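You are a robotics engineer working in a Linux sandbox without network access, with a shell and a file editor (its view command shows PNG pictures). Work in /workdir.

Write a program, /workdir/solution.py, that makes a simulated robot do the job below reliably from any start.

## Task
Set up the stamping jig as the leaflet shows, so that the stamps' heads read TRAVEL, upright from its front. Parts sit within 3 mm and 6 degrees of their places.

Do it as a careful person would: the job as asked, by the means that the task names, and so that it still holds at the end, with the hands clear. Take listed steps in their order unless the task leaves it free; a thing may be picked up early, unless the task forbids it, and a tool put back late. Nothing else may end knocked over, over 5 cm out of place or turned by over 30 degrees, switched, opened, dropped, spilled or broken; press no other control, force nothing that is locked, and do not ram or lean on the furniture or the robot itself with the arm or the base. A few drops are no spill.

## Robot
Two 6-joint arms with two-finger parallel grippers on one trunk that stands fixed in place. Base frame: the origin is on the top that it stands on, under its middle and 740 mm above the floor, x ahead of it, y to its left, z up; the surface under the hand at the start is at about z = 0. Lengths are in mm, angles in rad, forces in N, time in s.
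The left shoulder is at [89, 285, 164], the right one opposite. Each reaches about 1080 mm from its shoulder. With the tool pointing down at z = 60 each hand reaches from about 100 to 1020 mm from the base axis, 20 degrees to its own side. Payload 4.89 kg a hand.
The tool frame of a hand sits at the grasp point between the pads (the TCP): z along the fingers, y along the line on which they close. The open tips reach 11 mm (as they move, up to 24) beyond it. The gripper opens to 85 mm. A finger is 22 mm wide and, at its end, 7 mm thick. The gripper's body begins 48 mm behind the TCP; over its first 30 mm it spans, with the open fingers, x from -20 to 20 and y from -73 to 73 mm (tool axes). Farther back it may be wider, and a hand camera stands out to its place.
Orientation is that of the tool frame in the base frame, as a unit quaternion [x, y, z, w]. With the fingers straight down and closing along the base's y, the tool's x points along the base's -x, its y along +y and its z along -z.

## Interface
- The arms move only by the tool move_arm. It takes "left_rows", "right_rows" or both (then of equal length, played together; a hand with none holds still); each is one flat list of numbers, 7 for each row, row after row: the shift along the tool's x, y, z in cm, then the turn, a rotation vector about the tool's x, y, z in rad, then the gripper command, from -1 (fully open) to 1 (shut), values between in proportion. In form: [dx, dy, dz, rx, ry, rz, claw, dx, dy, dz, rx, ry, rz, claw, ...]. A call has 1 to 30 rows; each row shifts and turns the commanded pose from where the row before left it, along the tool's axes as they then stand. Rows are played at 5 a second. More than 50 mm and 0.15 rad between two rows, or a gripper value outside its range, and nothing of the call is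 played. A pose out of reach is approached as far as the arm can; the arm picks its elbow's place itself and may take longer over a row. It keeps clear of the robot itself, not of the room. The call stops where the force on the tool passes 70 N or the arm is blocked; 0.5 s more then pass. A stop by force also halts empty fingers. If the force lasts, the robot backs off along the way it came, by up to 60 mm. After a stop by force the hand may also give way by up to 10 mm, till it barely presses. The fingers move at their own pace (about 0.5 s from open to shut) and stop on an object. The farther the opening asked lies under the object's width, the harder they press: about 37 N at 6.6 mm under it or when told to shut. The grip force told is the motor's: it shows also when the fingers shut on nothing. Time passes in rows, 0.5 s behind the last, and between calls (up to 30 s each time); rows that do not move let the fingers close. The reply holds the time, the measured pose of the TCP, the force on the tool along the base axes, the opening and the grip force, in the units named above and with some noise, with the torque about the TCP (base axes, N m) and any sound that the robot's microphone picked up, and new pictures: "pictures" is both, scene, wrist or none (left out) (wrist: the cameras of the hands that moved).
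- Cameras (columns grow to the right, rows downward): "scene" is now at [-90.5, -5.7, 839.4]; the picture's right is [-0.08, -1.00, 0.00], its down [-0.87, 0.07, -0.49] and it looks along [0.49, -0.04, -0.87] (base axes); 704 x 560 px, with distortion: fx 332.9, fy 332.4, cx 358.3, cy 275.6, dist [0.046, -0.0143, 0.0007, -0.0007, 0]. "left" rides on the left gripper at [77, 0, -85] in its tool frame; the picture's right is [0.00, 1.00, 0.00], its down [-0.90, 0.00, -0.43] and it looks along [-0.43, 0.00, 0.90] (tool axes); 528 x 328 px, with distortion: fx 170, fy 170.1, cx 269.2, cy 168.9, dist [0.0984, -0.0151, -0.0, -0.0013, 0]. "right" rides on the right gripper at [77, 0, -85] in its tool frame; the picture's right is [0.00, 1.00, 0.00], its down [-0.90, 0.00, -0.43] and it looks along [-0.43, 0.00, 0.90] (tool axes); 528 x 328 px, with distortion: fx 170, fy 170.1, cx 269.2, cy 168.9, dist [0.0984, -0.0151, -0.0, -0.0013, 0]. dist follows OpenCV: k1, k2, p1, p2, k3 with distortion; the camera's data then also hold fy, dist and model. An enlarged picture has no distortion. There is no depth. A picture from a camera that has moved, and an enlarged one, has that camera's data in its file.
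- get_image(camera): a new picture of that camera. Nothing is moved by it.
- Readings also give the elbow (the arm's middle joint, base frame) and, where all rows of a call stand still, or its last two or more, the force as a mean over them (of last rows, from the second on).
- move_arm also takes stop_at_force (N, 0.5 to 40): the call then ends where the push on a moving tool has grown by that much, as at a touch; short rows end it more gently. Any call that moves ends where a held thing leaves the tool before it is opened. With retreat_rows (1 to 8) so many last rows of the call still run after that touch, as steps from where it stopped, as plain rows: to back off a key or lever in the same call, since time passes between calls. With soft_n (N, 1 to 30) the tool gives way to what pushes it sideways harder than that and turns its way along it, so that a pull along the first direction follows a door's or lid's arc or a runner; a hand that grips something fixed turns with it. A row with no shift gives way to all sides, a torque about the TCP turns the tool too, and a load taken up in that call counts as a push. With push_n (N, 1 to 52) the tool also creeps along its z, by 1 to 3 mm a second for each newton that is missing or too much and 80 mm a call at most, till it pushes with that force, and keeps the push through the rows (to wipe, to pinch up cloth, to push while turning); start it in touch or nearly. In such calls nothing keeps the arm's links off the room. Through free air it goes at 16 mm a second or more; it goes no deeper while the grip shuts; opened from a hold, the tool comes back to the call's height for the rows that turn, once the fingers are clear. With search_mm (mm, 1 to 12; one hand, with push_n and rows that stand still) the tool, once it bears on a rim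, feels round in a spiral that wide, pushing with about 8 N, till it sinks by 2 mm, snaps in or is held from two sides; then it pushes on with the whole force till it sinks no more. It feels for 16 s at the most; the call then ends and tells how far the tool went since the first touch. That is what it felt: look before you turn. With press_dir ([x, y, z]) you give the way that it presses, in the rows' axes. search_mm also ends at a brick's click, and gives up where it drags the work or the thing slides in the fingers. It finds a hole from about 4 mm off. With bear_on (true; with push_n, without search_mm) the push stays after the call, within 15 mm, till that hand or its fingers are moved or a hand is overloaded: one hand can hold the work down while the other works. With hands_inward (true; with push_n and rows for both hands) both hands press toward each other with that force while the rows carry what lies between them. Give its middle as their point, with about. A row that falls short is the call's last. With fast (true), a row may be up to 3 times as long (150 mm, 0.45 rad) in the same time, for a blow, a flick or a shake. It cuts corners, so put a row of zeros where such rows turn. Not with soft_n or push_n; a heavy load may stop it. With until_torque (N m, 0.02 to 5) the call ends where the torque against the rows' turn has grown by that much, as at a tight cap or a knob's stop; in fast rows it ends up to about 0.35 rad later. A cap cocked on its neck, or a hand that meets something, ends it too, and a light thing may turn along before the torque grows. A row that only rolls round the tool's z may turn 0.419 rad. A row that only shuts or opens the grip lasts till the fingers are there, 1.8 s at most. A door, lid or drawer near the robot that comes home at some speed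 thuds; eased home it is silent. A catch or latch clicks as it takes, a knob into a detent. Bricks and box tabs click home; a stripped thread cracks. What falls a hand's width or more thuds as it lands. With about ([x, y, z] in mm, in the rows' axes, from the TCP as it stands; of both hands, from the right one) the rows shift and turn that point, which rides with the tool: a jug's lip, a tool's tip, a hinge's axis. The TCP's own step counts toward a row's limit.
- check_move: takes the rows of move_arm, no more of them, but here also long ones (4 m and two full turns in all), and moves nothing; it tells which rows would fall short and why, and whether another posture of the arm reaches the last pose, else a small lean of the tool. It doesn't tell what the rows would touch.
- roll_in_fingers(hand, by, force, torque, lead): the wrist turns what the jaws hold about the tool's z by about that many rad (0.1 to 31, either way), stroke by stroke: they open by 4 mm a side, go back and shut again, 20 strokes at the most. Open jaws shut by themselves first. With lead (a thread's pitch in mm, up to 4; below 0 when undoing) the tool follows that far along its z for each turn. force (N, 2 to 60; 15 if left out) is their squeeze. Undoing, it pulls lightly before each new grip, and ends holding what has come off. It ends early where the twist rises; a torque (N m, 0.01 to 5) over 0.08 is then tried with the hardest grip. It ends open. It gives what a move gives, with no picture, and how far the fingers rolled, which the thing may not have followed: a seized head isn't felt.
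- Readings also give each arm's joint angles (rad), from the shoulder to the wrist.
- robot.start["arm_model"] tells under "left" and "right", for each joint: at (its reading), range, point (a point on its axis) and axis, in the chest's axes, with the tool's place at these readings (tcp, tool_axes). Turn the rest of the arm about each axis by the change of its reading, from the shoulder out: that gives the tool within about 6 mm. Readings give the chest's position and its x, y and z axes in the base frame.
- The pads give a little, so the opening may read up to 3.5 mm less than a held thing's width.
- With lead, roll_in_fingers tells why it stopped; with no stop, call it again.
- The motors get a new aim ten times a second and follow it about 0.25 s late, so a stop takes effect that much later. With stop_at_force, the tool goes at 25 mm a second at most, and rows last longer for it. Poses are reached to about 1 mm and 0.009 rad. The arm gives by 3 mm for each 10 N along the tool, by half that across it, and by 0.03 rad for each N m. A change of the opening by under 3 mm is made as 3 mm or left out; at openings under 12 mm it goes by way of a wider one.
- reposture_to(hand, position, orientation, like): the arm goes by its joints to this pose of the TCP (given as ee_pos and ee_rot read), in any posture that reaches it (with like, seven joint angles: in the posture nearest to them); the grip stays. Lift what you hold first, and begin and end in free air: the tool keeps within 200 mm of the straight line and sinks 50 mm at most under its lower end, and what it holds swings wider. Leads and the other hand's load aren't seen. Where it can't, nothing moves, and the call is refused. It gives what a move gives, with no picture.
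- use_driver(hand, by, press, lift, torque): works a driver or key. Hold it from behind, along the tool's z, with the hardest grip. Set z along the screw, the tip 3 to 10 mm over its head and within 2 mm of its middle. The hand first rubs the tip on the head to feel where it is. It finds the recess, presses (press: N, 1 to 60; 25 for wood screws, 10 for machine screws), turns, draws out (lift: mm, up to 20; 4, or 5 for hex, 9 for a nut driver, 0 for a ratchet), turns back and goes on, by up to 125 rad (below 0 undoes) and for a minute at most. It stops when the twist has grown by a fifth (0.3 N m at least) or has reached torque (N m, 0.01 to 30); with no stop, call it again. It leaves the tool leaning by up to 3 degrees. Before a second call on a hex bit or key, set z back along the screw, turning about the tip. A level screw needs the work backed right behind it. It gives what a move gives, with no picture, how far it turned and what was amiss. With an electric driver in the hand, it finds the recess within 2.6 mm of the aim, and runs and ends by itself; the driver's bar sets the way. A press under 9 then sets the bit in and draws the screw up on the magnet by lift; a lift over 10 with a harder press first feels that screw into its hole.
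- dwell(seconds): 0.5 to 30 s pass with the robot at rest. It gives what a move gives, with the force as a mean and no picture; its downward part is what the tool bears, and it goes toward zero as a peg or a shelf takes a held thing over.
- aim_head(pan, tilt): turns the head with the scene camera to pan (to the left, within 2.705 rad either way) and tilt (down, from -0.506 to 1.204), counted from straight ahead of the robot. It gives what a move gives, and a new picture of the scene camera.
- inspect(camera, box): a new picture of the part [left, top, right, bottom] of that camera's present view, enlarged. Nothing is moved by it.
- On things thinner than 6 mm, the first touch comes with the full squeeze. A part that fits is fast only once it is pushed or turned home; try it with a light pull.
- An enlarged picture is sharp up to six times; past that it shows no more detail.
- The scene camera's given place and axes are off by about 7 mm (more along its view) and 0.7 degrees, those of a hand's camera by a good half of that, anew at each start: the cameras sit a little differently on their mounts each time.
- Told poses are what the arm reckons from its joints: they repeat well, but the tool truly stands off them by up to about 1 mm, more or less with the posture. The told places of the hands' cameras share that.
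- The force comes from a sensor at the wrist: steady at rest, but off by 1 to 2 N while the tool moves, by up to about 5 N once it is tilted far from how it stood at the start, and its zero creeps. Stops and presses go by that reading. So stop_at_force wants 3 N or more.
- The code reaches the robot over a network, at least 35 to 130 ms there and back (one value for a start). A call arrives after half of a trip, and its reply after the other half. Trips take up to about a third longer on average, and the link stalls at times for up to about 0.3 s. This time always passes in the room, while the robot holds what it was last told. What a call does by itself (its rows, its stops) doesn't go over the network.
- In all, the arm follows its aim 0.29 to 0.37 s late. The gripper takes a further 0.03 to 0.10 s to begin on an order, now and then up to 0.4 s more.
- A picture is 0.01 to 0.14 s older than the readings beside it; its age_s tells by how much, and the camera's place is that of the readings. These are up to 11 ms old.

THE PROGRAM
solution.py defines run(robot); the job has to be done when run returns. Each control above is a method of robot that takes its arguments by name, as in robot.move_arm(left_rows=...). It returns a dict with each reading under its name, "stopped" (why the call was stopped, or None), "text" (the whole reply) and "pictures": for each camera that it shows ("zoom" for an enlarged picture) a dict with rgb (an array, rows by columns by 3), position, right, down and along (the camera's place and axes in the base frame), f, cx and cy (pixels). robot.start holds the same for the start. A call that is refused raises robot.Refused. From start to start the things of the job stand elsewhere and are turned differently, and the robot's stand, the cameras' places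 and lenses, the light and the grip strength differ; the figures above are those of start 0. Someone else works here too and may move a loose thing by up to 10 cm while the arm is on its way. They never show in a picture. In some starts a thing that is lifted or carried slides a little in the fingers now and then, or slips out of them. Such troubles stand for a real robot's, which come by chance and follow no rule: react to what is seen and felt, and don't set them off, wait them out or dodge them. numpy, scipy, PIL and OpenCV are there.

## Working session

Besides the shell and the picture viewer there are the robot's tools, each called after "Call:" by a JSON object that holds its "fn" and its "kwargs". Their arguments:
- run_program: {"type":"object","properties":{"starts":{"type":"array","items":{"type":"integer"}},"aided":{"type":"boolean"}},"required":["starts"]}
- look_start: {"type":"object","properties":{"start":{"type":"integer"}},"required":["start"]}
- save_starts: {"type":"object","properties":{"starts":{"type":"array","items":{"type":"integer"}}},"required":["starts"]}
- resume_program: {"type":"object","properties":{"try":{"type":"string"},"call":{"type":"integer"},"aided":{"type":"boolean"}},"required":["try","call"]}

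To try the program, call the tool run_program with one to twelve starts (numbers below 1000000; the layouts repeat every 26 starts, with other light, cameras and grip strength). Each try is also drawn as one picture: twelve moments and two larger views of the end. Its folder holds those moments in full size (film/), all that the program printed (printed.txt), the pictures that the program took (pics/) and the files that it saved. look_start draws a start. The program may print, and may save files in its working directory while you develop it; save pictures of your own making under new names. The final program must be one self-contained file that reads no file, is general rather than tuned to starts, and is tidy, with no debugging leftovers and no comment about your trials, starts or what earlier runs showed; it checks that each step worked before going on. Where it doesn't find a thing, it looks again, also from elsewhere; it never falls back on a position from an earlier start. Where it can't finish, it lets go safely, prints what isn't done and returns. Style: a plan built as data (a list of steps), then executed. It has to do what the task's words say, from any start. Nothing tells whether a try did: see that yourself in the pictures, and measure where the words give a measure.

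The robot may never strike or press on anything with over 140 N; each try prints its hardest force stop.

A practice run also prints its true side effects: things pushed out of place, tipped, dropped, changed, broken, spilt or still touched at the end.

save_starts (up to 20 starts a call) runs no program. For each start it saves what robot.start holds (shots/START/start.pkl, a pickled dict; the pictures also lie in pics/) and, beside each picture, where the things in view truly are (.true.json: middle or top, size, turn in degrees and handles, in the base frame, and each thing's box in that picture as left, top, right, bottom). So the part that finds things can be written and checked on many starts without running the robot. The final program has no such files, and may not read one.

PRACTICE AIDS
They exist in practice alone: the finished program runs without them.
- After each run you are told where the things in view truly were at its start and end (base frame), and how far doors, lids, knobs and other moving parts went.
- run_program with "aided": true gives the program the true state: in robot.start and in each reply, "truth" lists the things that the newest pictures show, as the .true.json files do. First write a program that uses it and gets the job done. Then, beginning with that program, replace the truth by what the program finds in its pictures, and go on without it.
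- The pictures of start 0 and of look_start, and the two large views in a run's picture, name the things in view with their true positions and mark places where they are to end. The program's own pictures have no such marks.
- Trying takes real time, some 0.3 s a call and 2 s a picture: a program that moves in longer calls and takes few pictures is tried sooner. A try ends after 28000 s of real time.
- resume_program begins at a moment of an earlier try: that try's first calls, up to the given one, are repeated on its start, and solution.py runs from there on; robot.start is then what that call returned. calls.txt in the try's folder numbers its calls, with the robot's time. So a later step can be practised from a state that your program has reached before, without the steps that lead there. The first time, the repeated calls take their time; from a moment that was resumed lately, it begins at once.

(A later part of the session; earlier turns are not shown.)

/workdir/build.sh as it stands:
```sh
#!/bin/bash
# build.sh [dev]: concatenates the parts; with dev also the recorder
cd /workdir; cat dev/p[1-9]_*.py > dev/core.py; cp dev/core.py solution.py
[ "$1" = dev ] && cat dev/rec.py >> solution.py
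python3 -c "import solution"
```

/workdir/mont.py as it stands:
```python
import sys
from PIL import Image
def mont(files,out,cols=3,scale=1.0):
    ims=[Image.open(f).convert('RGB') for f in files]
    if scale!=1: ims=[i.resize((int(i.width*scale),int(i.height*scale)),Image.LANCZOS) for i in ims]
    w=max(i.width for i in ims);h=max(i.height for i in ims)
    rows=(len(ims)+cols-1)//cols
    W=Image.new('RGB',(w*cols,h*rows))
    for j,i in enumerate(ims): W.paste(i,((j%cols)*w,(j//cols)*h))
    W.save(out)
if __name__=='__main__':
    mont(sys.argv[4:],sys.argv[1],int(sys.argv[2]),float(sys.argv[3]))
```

```bash
cd /workdir && grep -v "refine\|set_opening\|sight \|locate\|choose_grasp\|> find\|  find " runs/025_start8/trace.txt | cut -c1-190 | awk '$1>70' | head -75
```

```text
  70.7     line_up () -> None [-0.   0.4 -0.6 -3.2 -0.4  2.2]
  73.3     sink (17.81, 2.00, 6) -> False [274.8 -270.2 36.6 | -89.2 0.2 -0.0] F=[0.9 0.  1.4]
  75.9   EXP mode 2
  83.7   > back_off (brass tag)
  89.2       settle_on ((v27, v28), brass tag) -> Fit[255.6 -12.4 20.1 | 99.7 16.8 -1.6] s=1.00 n=177 
  89.2   > pick (brass tag, brass tag20.0[255.6 -12.4 20.1 | 99.7 16.8 -1.6](v27, v28), )
 103.5     > look_again (brass tag20.0[255.6 -12.4 20.1 | 99.7 16.8 -1.6](v27, v28))
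 103.5     look_again  -> brass tag20.0[255.5 -12.0 19.8 | 99.7 16.7 -5.4](v27, v28, v29, v30) 
 105.6     line_up () -> None [-0.6  0.2 -0.6 -1.7  2.8  1.3]
 108.1       STOPPED stopped in row 9 (right hand): the force on the tool changed by as much as was asked; the commanded pose now lies on the row's line, as far along as the tool got [253.7,
 108.1     sink (16.90, 2.00, 6) -> True [253.4 -5.3 42.8 | 99.5 16.7 -5.6] F=[0.1 0.2 2.1]
 108.1   ! pick the fingers did not get down round the brass tag
 108.1   > back_off (brass tag)
 115.7       settle_on ((v32, v33), brass tag) -> Fit[256.2 -16.0 21.1 | 100.2 14.2 -3.5] s=0.82 n=231 
 115.7   > pick (brass tag, brass tag20.0[256.2 -16.0 21.1 | 100.2 14.2 -3.5](v32, v33), )
 126.9     > look_again (brass tag20.0[256.2 -16.0 21.1 | 100.2 14.2 -3.5](v32, v33))
 126.9     look_again  -> brass tag20.0[256.3 -16.2 21.5 | 100.1 14.3 -5.9](v32, v33, v34, v35) 
 137.0     line_up () -> None [-0.6  0.3  1.1  0.6 -5.3  1.5]
 140.8     sink (28.50, 2.00, 6) -> False [252.2 -2.4 38.3 | 92.5 58.9 -10.5] F=[-0.1  2.   3. ]
 143.2   > put (brass tag)
 148.6     measure_grip () -> None [13.1 0.7 -20.8 | -0.2 -41.9 0.2]
 148.6     > measure_jig ()
 148.6     measure_jig  -> True 
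 154.1     line_up () -> None [-0.3 -0.3 -0.3  3.8  0.8 -0. ]
 156.6     sink (8.29, 1.00, 7) -> False [303.0 -1.7 50.9 | 46.9 42.1 -0.2] F=[1.5 0.9 0.8]
 156.6     sink (-1.31, 2.00, 9) -> False [303.0 -1.7 50.9 | 46.9 42.1 -0.2] F=[1.5 0.9 0.8]
 159.1       STOPPED stopped in row 8 (right hand): the force on the tool changed by as much as was asked; the commanded pose now lies on the row's line, as far along as the tool got [302.4,
 159.1     sink (7.69, 1.00, 6) -> True [302.8 -1.8 45.5 | 47.1 42.1 -0.2] F=[0.7 1.5 1.4]
 159.1   ! put the brass tag came to -4 mm over its seat
 159.1   > back_off (brass tag)
 163.1   > put (brass tag)
 166.2     measure_grip () -> None [12.5 0.7 -20.0 | -0.3 -41.8 0.2]
 166.2     > measure_jig ()
 166.2     measure_jig  -> True 
 171.5     line_up () -> None [ 0.2 -0.1  0.  -3.2  0.5 -0.7]
 173.8     sink (7.99, 1.00, 7) -> False [302.7 -1.9 50.3 | 47.2 41.7 0.1] F=[1.1 0.9 1. ]
 173.8     sink (-0.91, 2.00, 9) -> False [302.7 -1.9 50.3 | 47.2 41.7 0.1] F=[1.1 0.9 1. ]
 176.2       STOPPED stopped in row 9 (right hand): the force on the tool changed by as much as was asked; the commanded pose now lies on the row's line, as far along as the tool got [302.3,
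 176.2     sink (8.09, 1.00, 6) -> True [302.8 -1.9 45.6 | 47.2 41.7 0.1] F=[0.7 1.4 1.4]
 176.2   ! put the brass tag came to -3 mm over its seat
 176.2   > back_off (brass tag)
 180.2   > put (brass tag)
 183.2     measure_grip () -> None [12.4 0.7 -19.8 | -0.3 -41.4 0.2]
 183.2     > measure_jig ()
 183.2     measure_jig  -> True 
 188.6     line_up () -> None [ 0.1  0.1 -0.3 -1.8 -0.7 -2.4]
 191.1     sink (8.31, 1.00, 7) -> False [302.5 -2.2 50.2 | 47.3 41.4 0.1] F=[0.8 1.3 0.9]
 191.1     sink (-0.79, 2.00, 9) -> False [302.5 -2.2 50.2 | 47.3 41.4 0.1] F=[0.8 1.3 0.9]
 193.3       STOPPED stopped in row 8 (right hand): the force on the tool changed by as much as was asked; the commanded pose now lies on the row's line, as far along as the tool got [301.7,
 193.3     sink (8.21, 1.00, 6) -> True [302.2 -2.4 45.9 | 47.4 41.5 0.2] F=[0.9 1.2 2.2]
 193.3     > let_go (brass tag)
 198.6   > is_seated (brass tag)
 198.6   is_seated  -> True 
 198.6 > install (stamp guide)
 203.0       settle_on ((v51, v52), stamp guide) -> Fit[370.5 -245.0 9.9 | 104.3 0.1 -1.3] s=0.96 n=419 
 207.8       settle_on ((v54, v55), stamp guide) -> Fit[370.8 -244.3 9.8 | 104.3 0.3 -0.1] s=0.96 n=338 
 207.8   > pick (stamp guide, stamp guide28.0[370.8 -244.3 9.8 | 104.3 0.3 -0.1](v54, v55), )
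 216.8     > look_again (stamp guide28.0[370.8 -244.3 9.8 | 104.3 0.3 -0.1](v54, v55))
 216.8     look_again  -> stamp guide28.0[372.3 -243.8 9.7 | 104.3 0.4 -4.6](v54, v55, v56, v57) 
 218.9     line_up () -> None [ 0.5  0.   0.5 -0.9 -3.3  3.8]
 221.1     sink (26.62, 4.00, 6) -> False [369.7 -244.7 37.3 | -75.9 -0.3 4.4] F=[ 0.2 -0.2  0.7]
 223.5   EXP mode 2
 228.9     SOUND heard: thud
 229.9   > back_off (stamp guide)
 236.5       settle_on ((v59, v60), stamp guide) -> Fit[356.0 -236.8 -7.0 | 65.6 -0.2 15.0] s=0.40 n=442 
 236.5       settle_on ((v59, v60), stamp guide) -> Fit[342.6 -243.3 9.8 | 65.3 0.3 -1.2] s=0.95 n=451 
 241.4       settle_on ((v62, v63), stamp guide) -> Fit[344.9 -244.2 16.5 | 65.2 1.0 1.8] s=0.40 n=320 
 241.4       settle_on ((v62, v63), stamp guide) -> Fit[343.4 -241.8 6.4 | 65.8 -2.8 -1.2] s=0.86 n=365 
 241.4   > top_side ([343.4 -241.8 6.4 | 65.8 -2.8 -1.2])
 247.3     bevel_width ((v64, v65), 1) -> 4.00 
 254.7     bevel_width ((v66, v67), -1) -> 0.50 
 254.7   top_side  -> [343.4 -241.8 6.4 | 65.8 -2.8 -1.2] 
 254.7   > pick (stamp guide, stamp guide20.0[343.4 -241.8 6.4 | 65.8 -2.8 -1.2](v62, v63), )
 265.2     > look_again (stamp guide20.0[343.4 -241.8 6.4 | 65.8 -2.8 -1.2](v62, v63))
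 265.2   ! pick the stamp guide is no longer where it was seen
```

```bash
cd /workdir && grep -v "refine\|set_opening\|sight \|> locate\|> choose_grasp\|> find\|  find " runs/025_start11/trace.txt | cut -c1-190 | awk '$1>75' | head -52; python3 mont.py /tmp/a.png 2 1 $(ls runs/025_start11/film/* | tail -2)
```

```text
  75.9   EXP mode 2
  83.3   > back_off (brass tag)
  88.9       settle_on ((v27, v28), brass tag) -> Fit[246.2 -5.5 25.1 | 108.2 -0.0 -2.8] s=0.77 n=210 
  88.9       settle_on ((v29, v30), brass tag) -> Fit[229.3 44.1 26.5 | 112.5 -8.9 -1.0] s=0.39 n=174 
  88.9       settle_on ((v31, v32), brass tag) -> Fit[265.0 -56.9 21.1 | 112.6 -9.8 -3.1] s=0.42 n=240 
  94.1       settle_on ((v34, v35), brass tag) -> Fit[246.1 -6.1 26.0 | 108.0 1.1 -1.4] s=0.96 n=227 
  94.1     locate  -> brass tag20.0[246.1 -6.1 26.0 | 108.0 1.1 -1.4](v34, v35) 
  94.1   choose_grasp  ->  
  94.1   > pick (brass tag, brass tag20.0[246.1 -6.1 26.0 | 108.0 1.1 -1.4](v34, v35), )
 103.4     > look_again (brass tag20.0[246.1 -6.1 26.0 | 108.0 1.1 -1.4](v34, v35))
 103.4     look_again  -> brass tag20.0[246.4 -5.5 24.4 | 108.3 -0.4 -1.9](v34, v35, v36, v37) 
 107.6     line_up () -> None [ 0.2 -0.4  0.3 -3.3 -1.3 -4.8]
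 110.1       STOPPED stopped in row 10 (right hand): the force on the tool changed by as much as was asked; the commanded pose now lies on the row's line, as far along as the tool got [246.3
 110.1     sink (18.35, 2.00, 6) -> True [246.5 -4.5 48.6 | 108.5 -0.0 0.0] F=[ 0.9 -0.2  0.6]
 110.1   ! pick the fingers did not get down round the brass tag
 110.1   > back_off (brass tag)
 117.3       settle_on ((v39, v40), brass tag) -> Fit[245.9 -5.5 25.9 | 108.1 0.9 -1.5] s=0.94 n=225 
 117.3     locate  -> brass tag20.0[245.9 -5.5 25.9 | 108.1 0.9 -1.5](v39, v40) 
 117.3   choose_grasp  ->  
 117.3   > pick (brass tag, brass tag20.0[245.9 -5.5 25.9 | 108.1 0.9 -1.5](v39, v40), )
 127.5     > look_again (brass tag20.0[245.9 -5.5 25.9 | 108.1 0.9 -1.5](v39, v40))
 127.5     look_again  -> brass tag20.0[246.1 -5.2 24.5 | 108.2 -0.2 -2.3](v39, v40, v41, v42) 
 131.7     line_up () -> None [-0.4  0.5  0.4  0.2  3.5 -3.7]
 135.1       STOPPED stopped in row 14 (right hand): the force on the tool changed by as much as was asked; the commanded pose now lies on the row's line, as far along as the tool got [242.4
 135.1     sink (28.50, 2.00, 6) -> True [242.2 7.9 49.8 | 108.0 45.0 -0.4] F=[-2.9 -0.1  0.2]
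 137.6   > put (brass tag)
 142.9     measure_grip () -> None [8.2 -0.7 -28.9 | -1.2 -43.9 0.8]
 142.9     > measure_jig ()
 142.9     measure_jig  -> True 
 148.4     line_up () -> None [ 0.1 -0.6  0.5  4.2 -4.9 -4.3]
 150.7     sink (7.59, 1.00, 7) -> False [274.3 24.8 54.4 | 46.8 44.5 -0.1] F=[-1.2 -3.2  2.1]
 150.7     sink (0.03, 2.00, 9) -> False [274.3 24.8 54.4 | 46.8 44.5 -0.1] F=[-1.2 -3.2  2.1]
 152.6       STOPPED stopped in row 7 (right hand): the force on the tool changed by as much as was asked; the commanded pose now lies on the row's line, as far along as the tool got [274.1,
 152.6     sink (9.03, 1.00, 6) -> True [274.2 24.6 50.6 | 47.0 44.5 0.1] F=[-1.2 -1.5  0.7]
 152.6     > let_go (brass tag)
 157.8   > is_seated (brass tag)
 157.8   is_seated  -> True 
 157.8 > install (stamp guide)
 162.5       settle_on ((v50, v51), stamp guide) -> Fit[299.1 -268.6 10.0 | 93.7 0.0 -0.8] s=0.88 n=381 
 167.9       settle_on ((v53, v54), stamp guide) -> Fit[298.9 -268.8 10.0 | 93.8 0.1 -0.9] s=0.96 n=367 
 167.9     locate  -> stamp guide28.0[298.9 -268.8 10.0 | 93.8 0.1 -0.9](v53, v54) 
 167.9   choose_grasp  ->  
 167.9   > pick (stamp guide, stamp guide28.0[298.9 -268.8 10.0 | 93.8 0.1 -0.9](v53, v54), )
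 177.1     > look_again (stamp guide28.0[298.9 -268.8 10.0 | 93.8 0.1 -0.9](v53, v54))
 177.1     look_again  -> stamp guide28.0[298.8 -268.8 10.5 | 93.8 -0.2 -0.9](v53, v54, v55, v56) 
 179.4     line_up () -> None [-0.5  0.   0.4 -0.2  2.7 -4.1]
 181.5     sink (26.51, 4.00, 6) -> False [299.1 -268.9 37.9 | -85.9 0.0 0.2] F=[-0.2 -0.1 -0.8]
 184.2   EXP mode 2
 189.5     SOUND heard: thud
 190.6   > back_off (stamp guide)
 197.1       settle_on ((v58, v59), stamp guide) -> Fit[164.4 -282.4 0.3 | 89.1 0.0 3.1] s=0.99 n=377 
 205.0       settle_on ((v61, v62), stamp guide) -> Fit[165.7 -282.1 0.6 | 89.1 0.4 -0.0] s=0.98 n=351 
```

```bash
cd /workdir && ./build.sh dev && cat dev/sumr.py
```

```text
import sys,glob,re
for pat in sys.argv[1:]:
  for d in sorted(glob.glob('/workdir/runs/%s*'%pat)):
    print('==',d.split('/')[-1])
    line='';t=''
    for l in open(d+'/trace.txt'):
        prev=t;t=l[7:].strip()
        if t.startswith('> install'): print(line); line=l[:6].strip()+' '+t[11:-1].replace('stamp ','').replace('brass ','')+':'
        elif t.startswith('learn_mount'): line+=' cal '+re.sub(r'.* s=(\S+) n=\d+ ',r's=\1 ',t)
        elif t.startswith('front_side'): line+=' front '+t.split('->')[1]
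        elif t.startswith('settle_on'): line+=' f'+re.search(r's=(\S+)',t)[1][1:]
        elif t.startswith('measure_grip'):
            m=re.search(r'-> (\S+) \[(.*) \| \S+ (\S+) \S+\]',t); line+=' g(%s)[%s p%s]'%(last,m[2],m[3])
        elif t.startswith('refine'): last=max(re.search(r's=(\S+)',t)[1],last if prev.startswith('refine') else '0'); lastn=re.search(r'n=(\S+)',t)[1]
        elif t.startswith('measure_jig'): line+=' J%s/%s%s'%(last,lastn,'' if 'True' in t else ' MOVED')
        elif t.startswith('sink'):
            m=re.search(r'-> (\S+) \[\S+ \S+ (\S+) .*F=\[(.*)\]',t); F=[float(x) for x in m[3].split()]
            line+=' %s%s/%.0f'%('T' if m[1]=='True' else 'v',m[2],(F[0]**2+F[1]**2)**.5)
        elif t.startswith('!'): line+='' if t.split(None,2)[2][:30] in line[-200:] else ' <<'+t[:90]+'>>'
        elif t.startswith('SOUND'): line+=' <<'+t[:70]+'>>'
        elif t.startswith('STOPPED') and 'as much as' not in t: line+=' <<'+t[:100]+'>>'
    print(line)
```

Call:
{"fn": "run_program", "kwargs": {"starts": [12,13,14,15,16,17,18,19,20,21,23,24]}}

```text
start 12: the program ran to its end; ended at 444 s after 372 calls; force stops 0; side effects: none; picture: runs/026_start12/film.png
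truly, at the start (base frame, mm): stamping jig middle [268.0, -15.0, 31.0], turned -177.0 degrees; long brass tag middle [224.0, -185.0, 20.0], turned -98.0 degrees; stamp guide middle [335.0, -266.0, 16.0], turned -105.0 degrees; letter e stamp middle [230.0, 307.0, 39.0], turned -90.0 degrees; letter a stamp middle [230.0, 231.0, 39.0], turned 0.0 degrees; letter l stamp middle [290.0, 307.0, 39.0], turned -90.0 degrees; letter r stamp middle [290.0, 269.0, 39.0], turned -180.0 degrees; letter v stamp middle [290.0, 231.0, 39.0], turned -90.0 degrees; letter t stamp middle [290.0, 193.0, 39.0], turned -90.0 degrees; stamping jig leaflet middle [522.0, 81.0, 133.0], turned -93.0 degrees; copper wire spool middle [575.0, 625.0, 24.0], turned 90.0 degrees; brass wire spool middle [560.0, 710.0, 24.0], turned 90.0 degrees; letter k stamp middle [230.0, 269.0, 39.0], turned -90.0 degrees; stamp rack middle [260.0, 250.0, 14.0], turned -90.0 degrees; duster middle [218.0, 550.0, 23.0], its own corners [[254.0, 573.0, 1.0], [197.0, 632.0, 1.0], [240.0, 638.0, 28.0], [169.0, 469.0, 1.0]], 18% lying open; letter f stamp middle [230.0, 193.0, 39.0], turned -90.0 degrees
truly, at the end (base frame, mm): stamping jig middle [268.0, -15.0, 31.0], turned -177.0 degrees; long brass tag middle [269.0, -14.0, 26.0], turned 3.0 degrees; stamp guide middle [268.0, -14.0, 44.0], turned 3.0 degrees; letter e stamp middle [243.0, -15.0, 62.0], turned -177.0 degrees; letter a stamp middle [277.0, -14.0, 62.0], turned -177.0 degrees; letter l stamp middle [226.0, -16.0, 62.0], turned -177.0 degrees; letter r stamp middle [294.0, -13.0, 62.0], turned -177.0 degrees; letter v stamp middle [260.0, -15.0, 62.0], turned -177.0 degrees; letter t stamp middle [311.0, -12.0, 62.0], turned -177.0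 degrees; jig parts board middle [262.0, -190.0, 10.0], turned -99.0 degrees; stamping block middle [550.0, -470.0, 15.0], turned -82.0 degrees
The jig is set up and reads TRAVEL.

start 13: the program ran to its end; ended at 760 s after 674 calls; force stops 0; side effects: none; picture: runs/026_start13/film.png
truly, at the start (base frame, mm): stamping jig middle [275.0, 52.0, 31.0], turned 36.0 degrees; long brass tag middle [222.0, -170.0, 20.0], turned -90.0 degrees; stamp guide middle [296.0, -170.0, 20.0], turned -90.0 degrees; letter e stamp middle [230.0, 357.0, 39.0], turned -90.0 degrees; letter a stamp middle [230.0, 281.0, 39.0], turned 0.0 degrees; letter l stamp middle [290.0, 357.0, 39.0], turned -90.0 degrees; letter r stamp middle [290.0, 319.0, 39.0], turned -180.0 degrees; letter v stamp middle [290.0, 281.0, 39.0], turned -90.0 degrees; letter t stamp middle [290.0, 243.0, 39.0], turned -90.0 degrees; stamping jig leaflet middle [501.0, 82.0, 133.0], turned -90.0 degrees; copper wire spool middle [575.0, 675.0, 24.0], turned 90.0 degrees; brass wire spool middle [560.0, 760.0, 24.0], turned 90.0 degrees; jig parts board middle [260.0, -170.0, 10.0], turned -90.0 degrees; letter f stamp middle [230.0, 243.0, 39.0], turned -90.0 degrees
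truly, at the end (base frame, mm): stamping jig middle [275.0, 52.0, 31.0], turned 36.0 degrees; long brass tag middle [275.0, 53.0, 26.0], turned -144.0 degrees; stamp guide middle [275.0, 52.0, 44.0], turned -144.0 degrees; letter e stamp middle [230.0, 357.0, 39.0], turned -90.0 degrees; letter a stamp middle [230.0, 281.0, 39.0], turned 0.0 degrees; letter l stamp middle [290.0, 357.0, 39.0], turned -90.0 degrees; letter r stamp middle [133.0, 160.0, 6.0], turned 93.0 degrees; letter t stamp middle [241.0, 27.0, 62.0], turned 36.0 degrees; letter f stamp middle [230.0, 244.0, 39.0], turned -90.0 degrees; letter k stamp middle [230.0, 319.0, 39.0], turned -90.0 degrees; stamp rack middle [260.0, 300.0, 14.0], turned -90.0 degrees; jig parts board middle [260.0, -170.0, 10.0], turned -90.0 degrees; stamping jig leaflet middle [501.0, 82.0, 133.0], turned -90.0 degrees
Trying again: the right hand did not get there (stopped in row 17 (right hand): the held thing left the tool).
Trying again: the right hand did not get there (out of reach).
Trying again: the right hand did not get there (out of reach).
Trying again: the stamp R is no longer where it was seen.
Trying again: the right hand did not get there (out of reach).
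Trying again: the stamp R is no longer where it was seen.
Trying again: the right hand did not get there (out of reach).
Trying again: the right hand did not get there (stopped in row 7 (right hand): the held thing left the tool).
Stopped: the right hand did not get there (stopped in row 7 (right hand): the held thing left the tool).
Not done: put the stamp R in place; put the stamp A in place; put the stamp V in place; put the stamp E in place; put the stamp L in place; check that the heads read TRAVEL; take the hands clear.

start 14: the program ran to its end; ended at 417 s after 358 calls; force stops 0; side effects: none; picture: runs/026_start14/film.png
truly, at the start (base frame, mm): stamping jig middle [310.0, 30.0, 31.0], turned -90.0 degrees; long brass tag middle [284.0, -218.0, 20.0], turned -93.0 degrees; stamp guide middle [384.0, -299.0, 20.0], turned -62.0 degrees; letter e stamp middle [280.0, 307.0, 39.0], turned -90.0 degrees; letter a stamp middle [280.0, 231.0, 39.0], turned 0.0 degrees; letter l stamp middle [340.0, 307.0, 39.0], turned -90.0 degrees; letter r stamp middle [340.0, 269.0, 39.0], turned -180.0 degrees; letter v stamp middle [340.0, 231.0, 39.0], turned -90.0 degrees; letter t stamp middle [340.0, 193.0, 39.0], turned -90.0 degrees; stamping jig leaflet middle [549.0, 96.0, 133.0], turned -99.0 degrees; letter k stamp middle [280.0, 269.0, 39.0], turned -90.0 degrees; stamp rack middle [310.0, 250.0, 14.0], turned -90.0 degrees; duster middle [268.0, 549.0, 23.0], its own corners [[304.0, 573.0, 1.0], [247.0, 632.0, 1.0], [290.0, 638.0, 28.0], [219.0, 469.0, 1.0]], 18% lying open; letter f stamp middle [280.0, 193.0, 39.0], turned -90.0 degrees; jig parts board middle [322.0, -220.0, 10.0], turned -93.0 degrees; copper wire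 spool middle [625.0, 625.0, 24.0], turned 90.0 degrees
truly, at the end (base frame, mm): stamping jig middle [310.0, 30.0, 31.0], turned -90.0 degrees; stamp guide middle [310.0, 30.0, 44.0], turned -90.0 degrees; letter e stamp middle [310.0, 5.0, 62.0], turned -90.0 degrees; letter a stamp middle [310.0, 39.0, 62.0], turned -90.0 degrees; letter l stamp middle [310.0, -12.0, 62.0], turned -90.0 degrees; letter r stamp middle [310.0, 56.0, 62.0], turned -90.0 degrees; letter v stamp middle [310.0, 22.0, 62.0], turned -90.0 degrees; letter t stamp middle [310.0, 73.0, 62.0], turned -90.0 degrees; jig parts board middle [322.0, -220.0, 10.0], turned -93.0 degrees; stamping block middle [600.0, -470.0, 15.0], turned -82.0 degrees
The jig is set up and reads TRAVEL.

start 15: the program ran to its end; ended at 440 s after 356 calls; force stops 0; side effects: none; picture: runs/026_start15/film.png
truly, at the start (base frame, mm): stamping jig middle [367.0, 26.0, 31.0], turned 177.0 degrees; long brass tag middle [335.0, -152.0, 20.0], turned -95.0 degrees; stamp guide middle [409.0, -159.0, 20.0], turned -95.0 degrees; letter e stamp middle [330.0, 359.0, 39.0], turned -92.0 degrees; letter a stamp middle [327.0, 283.0, 39.0], turned -2.0 degrees; letter l stamp middle [390.0, 357.0, 39.0], turned -92.0 degrees; letter r stamp middle [389.0, 319.0, 39.0], turned 178.0 degrees; letter v stamp middle [387.0, 281.0, 39.0], turned -92.0 degrees; letter t stamp middle [386.0, 243.0, 39.0], turned -92.0 degrees; stamping jig leaflet middle [595.0, -44.0, 133.0], turned -92.0 degrees; copper wire spool middle [675.0, 675.0, 24.0], turned 90.0 degrees; brass wire spool middle [660.0, 760.0, 24.0], turned 90.0 degrees; duster middle [318.0, 599.0, 23.0], its own corners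 [[354.0, 623.0, 1.0], [297.0, 682.0, 1.0], [340.0, 688.0, 28.0], [269.0, 519.0, 1.0]], 18% lying open; jig parts board middle [373.0, -155.0, 10.0], turned -95.0 degrees; letter k stamp middle [329.0, 321.0, 39.0], turned -92.0 degrees; stamp rack middle [358.0, 301.0, 14.0], turned -92.0 degrees
truly, at the end (base frame, mm): stamping jig middle [367.0, 26.0, 31.0], turned 177.0 degrees; long brass tag middle [367.0, 26.0, 26.0], turned -4.0 degrees; stamp guide middle [367.0, 25.0, 44.0], turned -3.0 degrees; letter e stamp middle [342.0, 27.0, 62.0], turned 176.0 degrees; letter a stamp middle [376.0, 25.0, 62.0], turned 177.0 degrees; letter l stamp middle [324.0, 28.0, 62.0], turned 176.0 degrees; letter r stamp middle [393.0, 24.0, 62.0], turned 177.0 degrees; letter v stamp middle [359.0, 26.0, 62.0], turned 177.0 degrees; letter t stamp middle [410.0, 23.0, 62.0], turned 177.0 degrees; jig parts board middle [373.0, -155.0, 10.0], turned -95.0 degrees; stamping jig leaflet middle [595.0, -44.0, 133.0], turned -92.0 degrees; stamping block middle [650.0, -420.0, 15.0], turned -82.0 degrees
The jig is set up and reads TRAVEL.

start 16: the program ran to its end; ended at 454 s after 370 calls; force stops 0; side effects: none; picture: runs/026_start16/film.png
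truly, at the start (base frame, mm): stamping jig middle [310.0, -20.0, 31.0], turned -90.0 degrees; long brass tag middle [277.0, -260.0, 20.0], turned -112.0 degrees; stamp guide middle [350.0, -328.0, 20.0], turned 68.0 degrees; letter e stamp middle [284.0, 260.0, 39.0], turned -91.0 degrees; letter a stamp middle [283.0, 184.0, 39.0], turned -1.0 degrees; letter l stamp middle [344.0, 259.0, 39.0], turned -91.0 degrees; letter r stamp middle [344.0, 221.0, 39.0], turned 179.0 degrees; letter v stamp middle [343.0, 183.0, 39.0], turned -91.0 degrees; letter t stamp middle [342.0, 145.0, 39.0], turned -91.0 degrees; stamping jig leaflet middle [549.0, -93.0, 133.0], turned -92.0 degrees; copper wire spool middle [625.0, 575.0, 24.0], turned 90.0 degrees; brass wire spool middle [610.0, 660.0, 24.0], turned 90.0 degrees; jig parts board middle [312.0, -274.0, 10.0], turned -112.0 degrees; stamping block middle [600.0, -520.0, 15.0], turned -82.0 degrees
truly, at the end (base frame, mm): stamping jig middle [310.0, -20.0, 31.0], turned -90.0 degrees; stamp guide middle [310.0, -20.0, 44.0], turned 90.0 degrees; letter e stamp middle [311.0, -46.0, 62.0], turned -90.0 degrees; letter a stamp middle [311.0, -11.0, 62.0], turned -90.0 degrees; letter l stamp middle [310.0, -62.0, 62.0], turned -90.0 degrees; letter r stamp middle [310.0, 6.0, 62.0], turned -90.0 degrees; letter v stamp middle [311.0, -28.0, 62.0], turned -90.0 degrees; letter t stamp middle [311.0, 23.0, 62.0], turned -90.0 degrees; jig parts board middle [312.0, -274.0, 10.0], turned -112.0 degrees; stamping jig leaflet middle [549.0, -93.0, 133.0], turned -92.0 degrees
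The jig is set up and reads TRAVEL.

start 17: the program ran to its end; ended at 416 s after 368 calls; force stops 0; side effects: none; picture: runs/026_start17/film.png
truly, at the start (base frame, mm): stamping jig middle [305.0, 12.0, 31.0], turned -170.0 degrees; long brass tag middle [272.0, -269.0, 20.0], turned -84.0 degrees; stamp guide middle [374.0, -183.0, 20.0], turned -109.0 degrees; letter e stamp middle [280.0, 257.0, 39.0], turned -90.0 degrees; letter a stamp middle [280.0, 181.0, 39.0], turned 0.0 degrees; letter l stamp middle [340.0, 257.0, 39.0], turned -90.0 degrees; letter r stamp middle [340.0, 219.0, 39.0], turned -180.0 degrees; letter v stamp middle [340.0, 181.0, 39.0], turned -90.0 degrees; letter t stamp middle [340.0, 143.0, 39.0], turned -90.0 degrees; stamping jig leaflet middle [541.0, -90.0, 133.0], turned -92.0 degrees; copper wire spool middle [625.0, 575.0, 24.0], turned 90.0 degrees; stamp rack middle [310.0, 200.0, 14.0], turned -90.0 degrees; jig parts board middle [310.0, -265.0, 10.0], turned -84.0 degrees; letter k stamp middle [280.0, 219.0, 39.0], turned -90.0 degrees; letter f stamp middle [280.0, 143.0, 39.0], turned -90.0 degrees; brass wire spool middle [610.0, 660.0, 24.0], turned 90.0 degrees
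truly, at the end (base frame, mm): stamping jig middle [305.0, 12.0, 31.0], turned -170.0 degrees; long brass tag middle [306.0, 12.0, 26.0], turned 10.0 degrees; stamp guide middle [306.0, 12.0, 44.0], turned -170.0 degrees; letter e stamp middle [281.0, 7.0, 62.0], turned -170.0 degrees; letter a stamp middle [314.0, 13.0, 62.0], turned -170.0 degrees; letter l stamp middle [264.0, 4.0, 62.0], turned -170.0 degrees; letter r stamp middle [331.0, 16.0, 62.0], turned -170.0 degrees; letter v stamp middle [297.0, 11.0, 62.0], turned -170.0 degrees; letter t stamp middle [347.0, 19.0, 62.0], turned -170.0 degrees; jig parts board middle [310.0, -265.0, 10.0], turned -84.0 degrees; stamping jig leaflet middle [541.0, -90.0, 133.0], turned -92.0 degrees
The jig is set up and reads TRAVEL.

start 18: the program ran to its end; ended at 484 s after 418 calls; force stops 0; side effects: none; picture: runs/026_start18/film.png
truly, at the start (base frame, mm): stamping jig middle [254.0, 70.0, 31.0], turned -17.0 degrees; long brass tag middle [223.0, -223.0, 20.0], turned -82.0 degrees; stamp guide middle [285.0, -258.0, 20.0], turned 98.0 degrees; letter e stamp middle [230.0, 307.0, 39.0], turned -90.0 degrees; letter a stamp middle [230.0, 231.0, 39.0], turned 0.0 degrees; letter l stamp middle [290.0, 307.0, 39.0], turned -90.0 degrees; letter r stamp middle [290.0, 269.0, 39.0], turned -180.0 degrees; letter v stamp middle [290.0, 231.0, 39.0], turned -90.0 degrees; letter t stamp middle [290.0, 193.0, 39.0], turned -90.0 degrees; stamping jig leaflet middle [486.0, -22.0, 133.0], turned -92.0 degrees; copper wire spool middle [575.0, 625.0, 24.0], turned 90.0 degrees; letter k stamp middle [230.0, 269.0, 39.0], turned -90.0 degrees; stamp rack middle [260.0, 250.0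, 14.0], turned -90.0 degrees; brass wire spool middle [560.0, 710.0, 24.0], turned 90.0 degrees; jig parts board middle [261.0, -218.0, 10.0], turned -82.0 degrees; letter f stamp middle [230.0, 193.0, 39.0], turned -90.0 degrees
truly, at the end (base frame, mm): stamping jig middle [254.0, 70.0, 31.0], turned -17.0 degrees; long brass tag middle [255.0, 70.0, 26.0], turned -17.0 degrees; stamp guide middle [255.0, 71.0, 44.0], turned 163.0 degrees; letter e stamp middle [279.0, 63.0, 62.0], turned -17.0 degrees; letter a stamp middle [246.0, 73.0, 62.0], turned -17.0 degrees; letter l stamp middle [296.0, 59.0, 62.0], turned -17.0 degrees; letter r stamp middle [230.0, 78.0, 62.0], turned -17.0 degrees; letter v stamp middle [263.0, 68.0, 62.0], turned -17.0 degrees; letter t stamp middle [214.0, 83.0, 62.0], turned -17.0 degrees; jig parts board middle [261.0, -218.0, 10.0], turned -82.0 degrees; stamping jig leaflet middle [486.0, -22.0, 133.0], turned -92.0 degrees; stamping block middle [550.0, -470.0, 15.0], turned -82.0 degrees
Trying again: the brass tag slipped out of the fingers.
Trying again: the stamp V came to 25 mm over its seat.
The jig is set up and reads TRAVEL.

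start 19: the program ran to its end; ended at 425 s after 372 calls; force stops 0; side effects: none; picture: runs/026_start19/film.png
truly, at the start (base frame, mm): stamping jig middle [365.0, 149.0, 31.0], turned -143.0 degrees; long brass tag middle [341.0, -90.0, 20.0], turned -98.0 degrees; stamp guide middle [414.0, -100.0, 20.0], turned -98.0 degrees; letter e stamp middle [330.0, 407.0, 39.0], turned -90.0 degrees; letter a stamp middle [330.0, 331.0, 39.0], turned 0.0 degrees; letter l stamp middle [390.0, 407.0, 39.0], turned -90.0 degrees; letter r stamp middle [390.0, 369.0, 39.0], turned -180.0 degrees; letter v stamp middle [390.0, 331.0, 39.0], turned -90.0 degrees; letter t stamp middle [390.0, 293.0, 39.0], turned -90.0 degrees; stamping jig leaflet middle [616.0, 98.0, 133.0], turned -86.0 degrees; jig parts board middle [378.0, -95.0, 10.0], turned -98.0 degrees; duster middle [318.0, 649.0, 23.0], its own corners [[354.0, 673.0, 1.0], [297.0, 732.0, 1.0], [340.0, 738.0, 28.0], [269.0, 569.0, 1.0]], 18% lying open; letter k stamp middle [330.0, 369.0, 39.0], turned -90.0 degrees; copper wire spool middle [675.0, 725.0, 24.0], turned 90.0 degrees; stamp rack middle [360.0, 350.0, 14.0], turned -90.0 degrees; letter f stamp middle [330.0, 293.0, 39.0], turned -90.0 degrees
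truly, at the end (base frame, mm): stamping jig middle [365.0, 149.0, 31.0], turned -143.0 degrees; long brass tag middle [365.0, 149.0, 26.0], turned -143.0 degrees; stamp guide middle [365.0, 148.0, 44.0], turned -143.0 degrees; letter e stamp middle [345.0, 133.0, 62.0], turned -143.0 degrees; letter a stamp middle [372.0, 154.0, 62.0], turned -143.0 degrees; letter l stamp middle [331.0, 122.0, 62.0], turned -142.0 degrees; letter r stamp middle [385.0, 164.0, 62.0], turned -143.0 degrees; letter v stamp middle [358.0, 143.0, 62.0], turned -143.0 degrees; letter t stamp middle [399.0, 175.0, 62.0], turned -143.0 degrees; jig parts board middle [378.0, -95.0, 10.0], turned -98.0 degrees; stamping block middle [650.0, -370.0, 15.0], turned -82.0 degrees
The jig is set up and reads TRAVEL.

start 20: the program ran to its end; ended at 443 s after 362 calls; force stops 0; side effects: none; picture: runs/026_start20/film.png
truly, at the start (base frame, mm): stamping jig middle [291.0, 60.0, 31.0], turned 142.0 degrees; long brass tag middle [284.0, -199.0, 20.0], turned -84.0 degrees; stamp guide middle [358.0, -192.0, 20.0], turned -84.0 degrees; letter e stamp middle [280.0, 307.0, 39.0], turned -90.0 degrees; letter a stamp middle [280.0, 231.0, 39.0], turned 0.0 degrees; letter l stamp middle [340.0, 307.0, 39.0], turned -90.0 degrees; letter r stamp middle [340.0, 269.0, 39.0], turned -180.0 degrees; letter v stamp middle [340.0, 231.0, 39.0], turned -90.0 degrees; letter t stamp middle [340.0, 193.0, 39.0], turned -90.0 degrees; copper wire spool middle [625.0, 625.0, 24.0], turned 90.0 degrees; stamping jig leaflet middle [541.0, 85.0, 133.0], turned -83.0 degrees; brass wire spool middle [610.0, 710.0, 24.0], turned 90.0 degrees; jig parts board middle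 [322.0, -196.0, 10.0], turned -84.0 degrees; letter k stamp middle [280.0, 269.0, 39.0], turned -90.0 degrees; stamp rack middle [310.0, 250.0, 14.0], turned -90.0 degrees
truly, at the end (base frame, mm): stamping jig middle [291.0, 60.0, 31.0], turned 142.0 degrees; long brass tag middle [291.0, 61.0, 26.0], turned -38.0 degrees; stamp guide middle [290.0, 60.0, 44.0], turned -38.0 degrees; letter e stamp middle [270.0, 76.0, 62.0], turned 142.0 degrees; letter a stamp middle [297.0, 55.0, 62.0], turned 142.0 degrees; letter l stamp middle [256.0, 86.0, 62.0], turned 142.0 degrees; letter r stamp middle [311.0, 45.0, 62.0], turned 142.0 degrees; letter v stamp middle [283.0, 65.0, 62.0], turned 142.0 degrees; letter t stamp middle [324.0, 34.0, 62.0], turned 142.0 degrees; jig parts board middle [322.0, -196.0, 10.0], turned -84.0 degrees; stamping block middle [600.0, -470.0, 15.0], turned -82.0 degrees
The jig is set up and reads TRAVEL.

start 21: the program ran to its end; ended at 531 s after 505 calls; force stops 0; side effects: none; picture: runs/026_start21/film.png
truly, at the start (base frame, mm): stamping jig middle [298.0, 64.0, 31.0], turned -17.0 degrees; long brass tag middle [290.0, -224.0, 20.0], turned -85.0 degrees; stamp guide middle [381.0, -172.0, 20.0], turned -110.0 degrees; letter e stamp middle [280.0, 307.0, 39.0], turned -90.0 degrees; letter a stamp middle [280.0, 231.0, 39.0], turned 0.0 degrees; letter l stamp middle [340.0, 307.0, 39.0], turned -90.0 degrees; letter r stamp middle [340.0, 269.0, 39.0], turned -180.0 degrees; letter v stamp middle [340.0, 231.0, 39.0], turned -90.0 degrees; letter t stamp middle [340.0, 193.0, 39.0], turned -90.0 degrees; stamping jig leaflet middle [574.0, 33.0, 133.0], turned -90.0 degrees; copper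 wire spool middle [625.0, 625.0, 24.0], turned 90.0 degrees; brass wire spool middle [610.0, 710.0, 24.0], turned 90.0 degrees; duster middle [268.0, 549.0, 23.0], its own corners [[304.0, 573.0, 1.0], [247.0, 632.0, 1.0], [290.0, 638.0, 28.0], [219.0, 469.0, 1.0]], 18% lying open; jig parts board middle [328.0, -221.0, 10.0], turned -85.0 degrees; letter k stamp middle [280.0, 269.0, 39.0], turned -90.0 degrees; letter f stamp middle [280.0, 193.0, 39.0], turned -90.0 degrees
truly, at the end (base frame, mm): stamping jig middle [298.0, 64.0, 31.0], turned -17.0 degrees; long brass tag middle [297.0, 65.0, 26.0], turned -17.0 degrees; stamp guide middle [298.0, 65.0, 44.0], turned -17.0 degrees; letter e stamp middle [322.0, 57.0, 62.0], turned -17.0 degrees; letter a stamp middle [290.0, 67.0, 62.0], turned -17.0 degrees; letter l stamp middle [338.0, 52.0, 62.0], turned -16.0 degrees; letter r stamp middle [273.0, 72.0, 62.0], turned -17.0 degrees; letter v stamp middle [306.0, 62.0, 62.0], turned -16.0 degrees; letter t stamp middle [257.0, 77.0, 62.0], turned -17.0 degrees; jig parts board middle [328.0, -221.0, 10.0], turned -85.0 degrees; stamping block middle [600.0, -470.0, 15.0], turned -82.0 degrees
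Trying again: the brass tag came to 6 mm over its seat.
Trying again: the brass tag came to 6 mm over its seat.
The jig is set up and reads TRAVEL.

start 23: the program ran to its end; ended at 487 s after 431 calls; force stops 0; side effects: none; picture: runs/026_start23/film.png
truly, at the start (base frame, mm): stamping jig middle [255.0, 8.0, 31.0], turned 143.0 degrees; long brass tag middle [227.0, -215.0, 20.0], turned -95.0 degrees; stamp guide middle [319.0, -259.0, 20.0], turned -60.0 degrees; letter e stamp middle [230.0, 307.0, 39.0], turned -90.0 degrees; letter a stamp middle [230.0, 231.0, 39.0], turned 0.0 degrees; letter l stamp middle [290.0, 307.0, 39.0], turned -90.0 degrees; letter r stamp middle [290.0, 269.0, 39.0], turned -180.0 degrees; letter v stamp middle [290.0, 231.0, 39.0], turned -90.0 degrees; letter t stamp middle [290.0, 193.0, 39.0], turned -90.0 degrees; stamping jig leaflet middle [522.0, 38.0, 133.0], turned -91.0 degrees; letter k stamp middle [230.0, 269.0, 39.0], turned -90.0 degrees; stamp rack middle [260.0, 250.0, 14.0], turned -90.0 degrees; letter f stamp middle [230.0, 193.0, 39.0], turned -90.0 degrees; copper wire spool middle [575.0, 625.0, 24.0], turned 90.0 degrees; duster middle [218.0, 549.0, 23.0], its own corners [[254.0, 573.0, 1.0], [197.0, 632.0, 1.0], [240.0, 638.0, 28.0], [169.0, 469.0, 1.0]], 18% lying open
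truly, at the end (base frame, mm): stamping jig middle [255.0, 8.0, 31.0], turned 143.0 degrees; long brass tag middle [255.0, 8.0, 26.0], turned -37.0 degrees; stamp guide middle [255.0, 8.0, 44.0], turned -37.0 degrees; letter e stamp middle [235.0, 23.0, 62.0], turned 143.0 degrees; letter a stamp middle [262.0, 3.0, 62.0], turned 143.0 degrees; letter l stamp middle [221.0, 33.0, 62.0], turned 143.0 degrees; letter r stamp middle [275.0, -7.0, 62.0], turned 143.0 degrees; letter v stamp middle [248.0, 13.0, 62.0], turned 143.0 degrees; letter t stamp middle [289.0, -17.0, 62.0], turned 143.0 degrees; jig parts board middle [264.0, -218.0, 10.0], turned -95.0 degrees; stamping block middle [550.0, -470.0, 15.0], turned -82.0 degrees; stamping jig leaflet middle [522.0, 38.0, 133.0], turned -91.0 degrees
Trying again: the right hand did not get there (stopped in row 4 (right hand): the held thing left the tool).
Trying again: the right hand did not get there (stopped in row 4 (right hand): the held thing left the tool).
The jig is set up and reads TRAVEL.

start 24: the program ran to its end; ended at 439 s after 358 calls; force stops 0; side effects: none; picture: runs/026_start24/film.png
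truly, at the start (base frame, mm): stamping jig middle [251.0, 145.0, 31.0], turned 61.0 degrees; long brass tag middle [237.0, -119.0, 20.0], turned -93.0 degrees; stamp guide middle [327.0, -78.0, 20.0], turned -86.0 degrees; letter e stamp middle [230.0, 407.0, 39.0], turned -90.0 degrees; letter a stamp middle [230.0, 331.0, 39.0], turned 0.0 degrees; letter l stamp middle [290.0, 407.0, 39.0], turned -90.0 degrees; letter r stamp middle [290.0, 369.0, 39.0], turned -180.0 degrees; letter v stamp middle [290.0, 331.0, 39.0], turned -90.0 degrees; letter t stamp middle [290.0, 293.0, 39.0], turned -90.0 degrees; stamping jig leaflet middle [507.0, 158.0, 133.0], turned -85.0 degrees; duster middle [218.0, 649.0, 23.0], its own corners [[254.0, 673.0, 1.0], [197.0, 732.0, 1.0], [240.0, 738.0, 28.0], [169.0, 569.0, 1.0]], 18% lying open; jig parts board middle [275.0, -121.0, 10.0], turned -93.0 degrees; letter f stamp middle [230.0, 293.0, 39.0], turned -90.0 degrees
truly, at the end (base frame, mm): stamping jig middle [251.0, 145.0, 31.0], turned 61.0 degrees; stamp guide middle [251.0, 145.0, 44.0], turned -120.0 degrees; letter e stamp middle [263.0, 167.0, 62.0], turned 61.0 degrees; letter a stamp middle [246.0, 137.0, 62.0], turned 61.0 degrees; letter l stamp middle [272.0, 182.0, 62.0], turned 61.0 degrees; letter r stamp middle [239.0, 123.0, 62.0], turned 60.0 degrees; letter v stamp middle [255.0, 152.0, 62.0], turned 61.0 degrees; letter t stamp middle [230.0, 108.0, 62.0], turned 61.0 degrees; stamping jig leaflet middle [507.0, 158.0, 133.0], turned -85.0 degrees; letter f stamp middle [230.0, 293.0, 39.0], turned -90.0 degrees; stamp rack middle [260.0, 350.0, 14.0], turned -90.0 degrees; letter k stamp middle [230.0, 369.0, 39.0], turned -90.0 degrees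; jig parts board middle [276.0, -121.0, 10.0], turned -93.0 degrees
Stopped: not in place: stamp T, stamp R, stamp A, stamp V, stamp E, stamp L.
Not done: check that the heads read TRAVEL; take the hands clear.
```

```bash
cd /workdir && python3 dev/sumr.py 026_start21 026_start18 026_start23 | cut -c1-420; sed -n '/> check_word/,$p' runs/026_start24/trace.txt | cut -c1-200 | head -14;  grep -n "measure_jig" -B1 runs/026_start24/trace.txt | grep refine | tail -2
```

```text
== 026_start21
 f.35 f.97 f.98 f.63 f.98 f.66 f.95 cal s=0.64 [-8.0170e-01 -2.0008e+00  5.1203e+00 -7.0000e-04  9.9000e-03 -2.3800e-02] f.68 f.97 f.67 f.95 f.66 cal s=0.65 [-3.9500e-01 -2.6609e+00  4.9920e+00 -2.6000e-03  6.0000e-03 -1.1800e-02] front  1 ((-0.85, -0.82), (1.38, 1.43))
66.1 tag: f.99 f.00 v40.5/0 g(0.96)[-0.1 0.4 -20.5 p0.4] J0.59/216 MOVED f.62 g(0.96)[-0.1 0.4 -20.5 p0.4] J0.55/213 MOVED f.59 f.87 f.63 g(0.97)[-0.1 0.5 -20.5 p0.4] J0.62/215 T51.1/1 <<! put the brass tag came to 6 mm over its seat>> g(0.97)[-0.0 0.4 -20.5 p0.4] J0.64/217 T51.2/0 g(0.96)[-0.1 0.4 -20.4 p0.4] J0.90/214 v48.1/3 v48.1/3 T46.4/1
177.4 guide: f.97 f.94 v39.5/0 g(0.97)[-0.7 0.3 -27.4 p0.3] J0.96/81 v85.1/0 v64.6/0 T62.9/0
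227.8 T: v77.0/0 g(0.94)[-5.4 0.1 -73.0 p1.0] J0.41/286 MOVED f.80 g(0.92)[-5.4 0.1 -72.9 p1.0] J0.89/286 v123.4/0 v103.6/4 T99.8/1
283.6 R: v77.6/0 g(0.86)[4.4 -0.0 -73.8 p-1.3] J0.83/287 v123.6/0 v103.7/1 T100.0/1
332.2 A: v77.4/0 g(0.94)[-4.9 0.2 -73.5 p1.0] J0.90/226 v124.4/1 v103.9/4 T100.2/4
382.1 V: v77.3/1 g(0.95)[-4.0 -0.0 -73.3 p1.1] J0.88/186 v124.0/1 v103.9/4 T99.5/1
431.6 E: v77.5/1 g(0.92)[-4.3 0.3 -73.4 p1.2] J0.88/180 v123.6/1 v104.4/5 T100.2/1
471.9 L: v78.4/1 g(0.93)[-5.3 0.2 -74.2 p0.2] J0.94/141 v123.7/1 v105.1/4 T102.4/1 f.93
== 026_start18
 f.97 f.99 f.93 f.96 f.99 f.99 cal s=0.95 [-6.0558e+00  1.8810e+00 -1.7387e+00  4.9000e-03 -3.1000e-03  7.3000e-03] front  1 ((-0.64, -0.68), (1.40, 1.41))
42.8 tag: f.00 f.99 v37.9/0 g(0.92)[-0.3 1.1 -23.1 p-0.3] J0.99/212 v50.3/0 v50.3/0 <<STOPPED stopped in row 6 (right hand): the held thing left the tool; the commanded pose is now the m>> T51.4/0 <<! put the brass tag slipped out of the fingers>> f.98 v44.2/1 g(0.95)[0.5 1.2 -21.7 p-0.1] J0.99/209 v48.6/1 v48.6/1 T46.7/1
137.1 guide: f.97 f.94 v39.0/1 g(0.91)[-0.4 1.0 -28.6 p0.3] J1.00/82 v86.3/2 v65.6/0 T63.3/0
186.7 T: v77.1/0 g(0.81)[-4.2 1.1 -73.3 p0.6] J0.90/264 v123.8/0 v103.1/1 T100.9/0
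234.3 R: v77.3/1 g(0.85)[3.3 0.8 -73.4 p-0.6] J0.88/286 v123.7/1 v104.0/1 T99.4/1
275.4 A: v77.5/1 g(0.85)[-5.7 1.0 -73.7 p0.6] J0.91/213 v123.1/1 v103.9/0 T100.3/0
318.6 V: v77.4/1 g(0.79)[-7.0 0.6 -66.2 p-1.8] J0.94/179 T118.0/3 <<! put the stamp V came to 25 mm over its seat>> g(0.77)[-4.9 1.0 -72.6 p0.3] J0.94/176 v122.8/1 v103.4/1 T100.5/0
381.7 E: v77.1/0 g(0.82)[3.3 0.9 -73.4 p0.1] J0.89/181 v123.5/1 v104.1/1 T101.0/1
424.0 L: v77.3/1 g(0.83)[-4.4 0.8 -73.4 p0.2] J0.94/143 v123.6/1 v103.7/1 T99.7/1 f.98
== 026_start23
 f.97 f.98 f.94 f.95 f.99 f.96 cal s=0.91 [-2.1395e+00  3.8525e+00  2.1720e+00 -1.4000e-03  2.2000e-03 -6.0000e-03] front  -1 ((1.28, 1.26), (-0.76, -0.79))
41.6 tag: f.00 f.98 v37.9/0 <<STOPPED stopped in row 4 (right hand): the held thing left the tool; the commanded pose is now the m>> <<! put the right hand did not get there (stopped in row 4 (right hand): the held thing left>> f.97 v38.6/0 g(0.93)[0.2 -0.5 -20.1 p-0.3] J0.97/210 v46.8/1 v46.8/1 T44.7/1
114.2 guide: f.84 f.84 f.31 f.39 f.92 v38.7/0 g(0.97)[0.1 -0.4 -29.1 p0.3] J1.00/89 v87.6/0 v65.4/0 T63.0/1
167.4 T: v78.2/1 <<STOPPED stopped in row 4 (right hand): the held thing left the tool; the commanded pose is now the m>> <<! pick the right hand did not get there (stopped in row 4 (right hand): the held thing lef>> v79.0/1 g(0.94)[5.1 -0.3 -74.3 p0.4] J0.85/316 v124.1/1 v104.6/1 T100.9/0
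243.2 R: v77.5/0 g(0.95)[4.7 -0.4 -73.8 p-0.3] J0.89/276 v123.6/0 v103.0/0 T100.0/1
290.1 A: v77.5/0 g(0.92)[-5.1 -0.3 -74.1 p-0.4] J0.88/215 v124.0/1 v104.1/0 T103.1/0
337.2 V: v77.8/0 g(0.92)[4.6 -0.4 -73.8 p0.0] J0.89/211 v123.8/0 v103.5/0 T100.0/0
380.7 E: v77.1/0 g(0.91)[3.8 -0.4 -73.5 p-0.2] J0.86/170 v123.3/0 v103.4/0 T99.6/0
431.6 L: v78.3/0 g(0.91)[4.3 -0.3 -74.3 p-0.0] J0.97/126 v124.4/1 v105.0/1 T100.2/0 f.90
 430.5 > check_word ()
 430.5   > find_jig_again ()
 430.5     > locate ((jig), [251.4 144.2 -0.0 | 60.5 -0.0 -0.0])
 433.4       sight (v78, jig, 190) -> ([239.2 126.9 0.0 | 63.0 0.0 0.0]) 
 433.4       settle_on ((v79, v80), jig) -> Fit[247.3 137.0 0.0 | 60.5 0.0 -0.0] s=0.83 n=122 
 433.4     locate  -> jig28.0[247.3 137.0 0.0 | 60.5 0.0 -0.0](v79, v80) 
 438.0   > is_seated (stamp T)
 438.0     read_stamps (v81, 12, 12) -> {} 
 438.0   is_seated  -> False 
 438.0   > is_seated (stamp R)
 438.0     read_stamps (v82, 12, 12) -> {} 
 438.0   is_seated  -> False 
 438.0   > is_seated (stamp A)
 438.0     read_stamps (v83, 12, 12) -> {} 
233- 357.3       refine ((v70, v71)) -> Fit[251.3 144.2 -0.0 | 60.4 -0.0 -0.0] s=0.90 n=165 
261- 409.6       refine ((v75, v76)) -> Fit[251.4 144.2 -0.0 | 60.5 -0.0 -0.0] s=0.79 n=153 
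```

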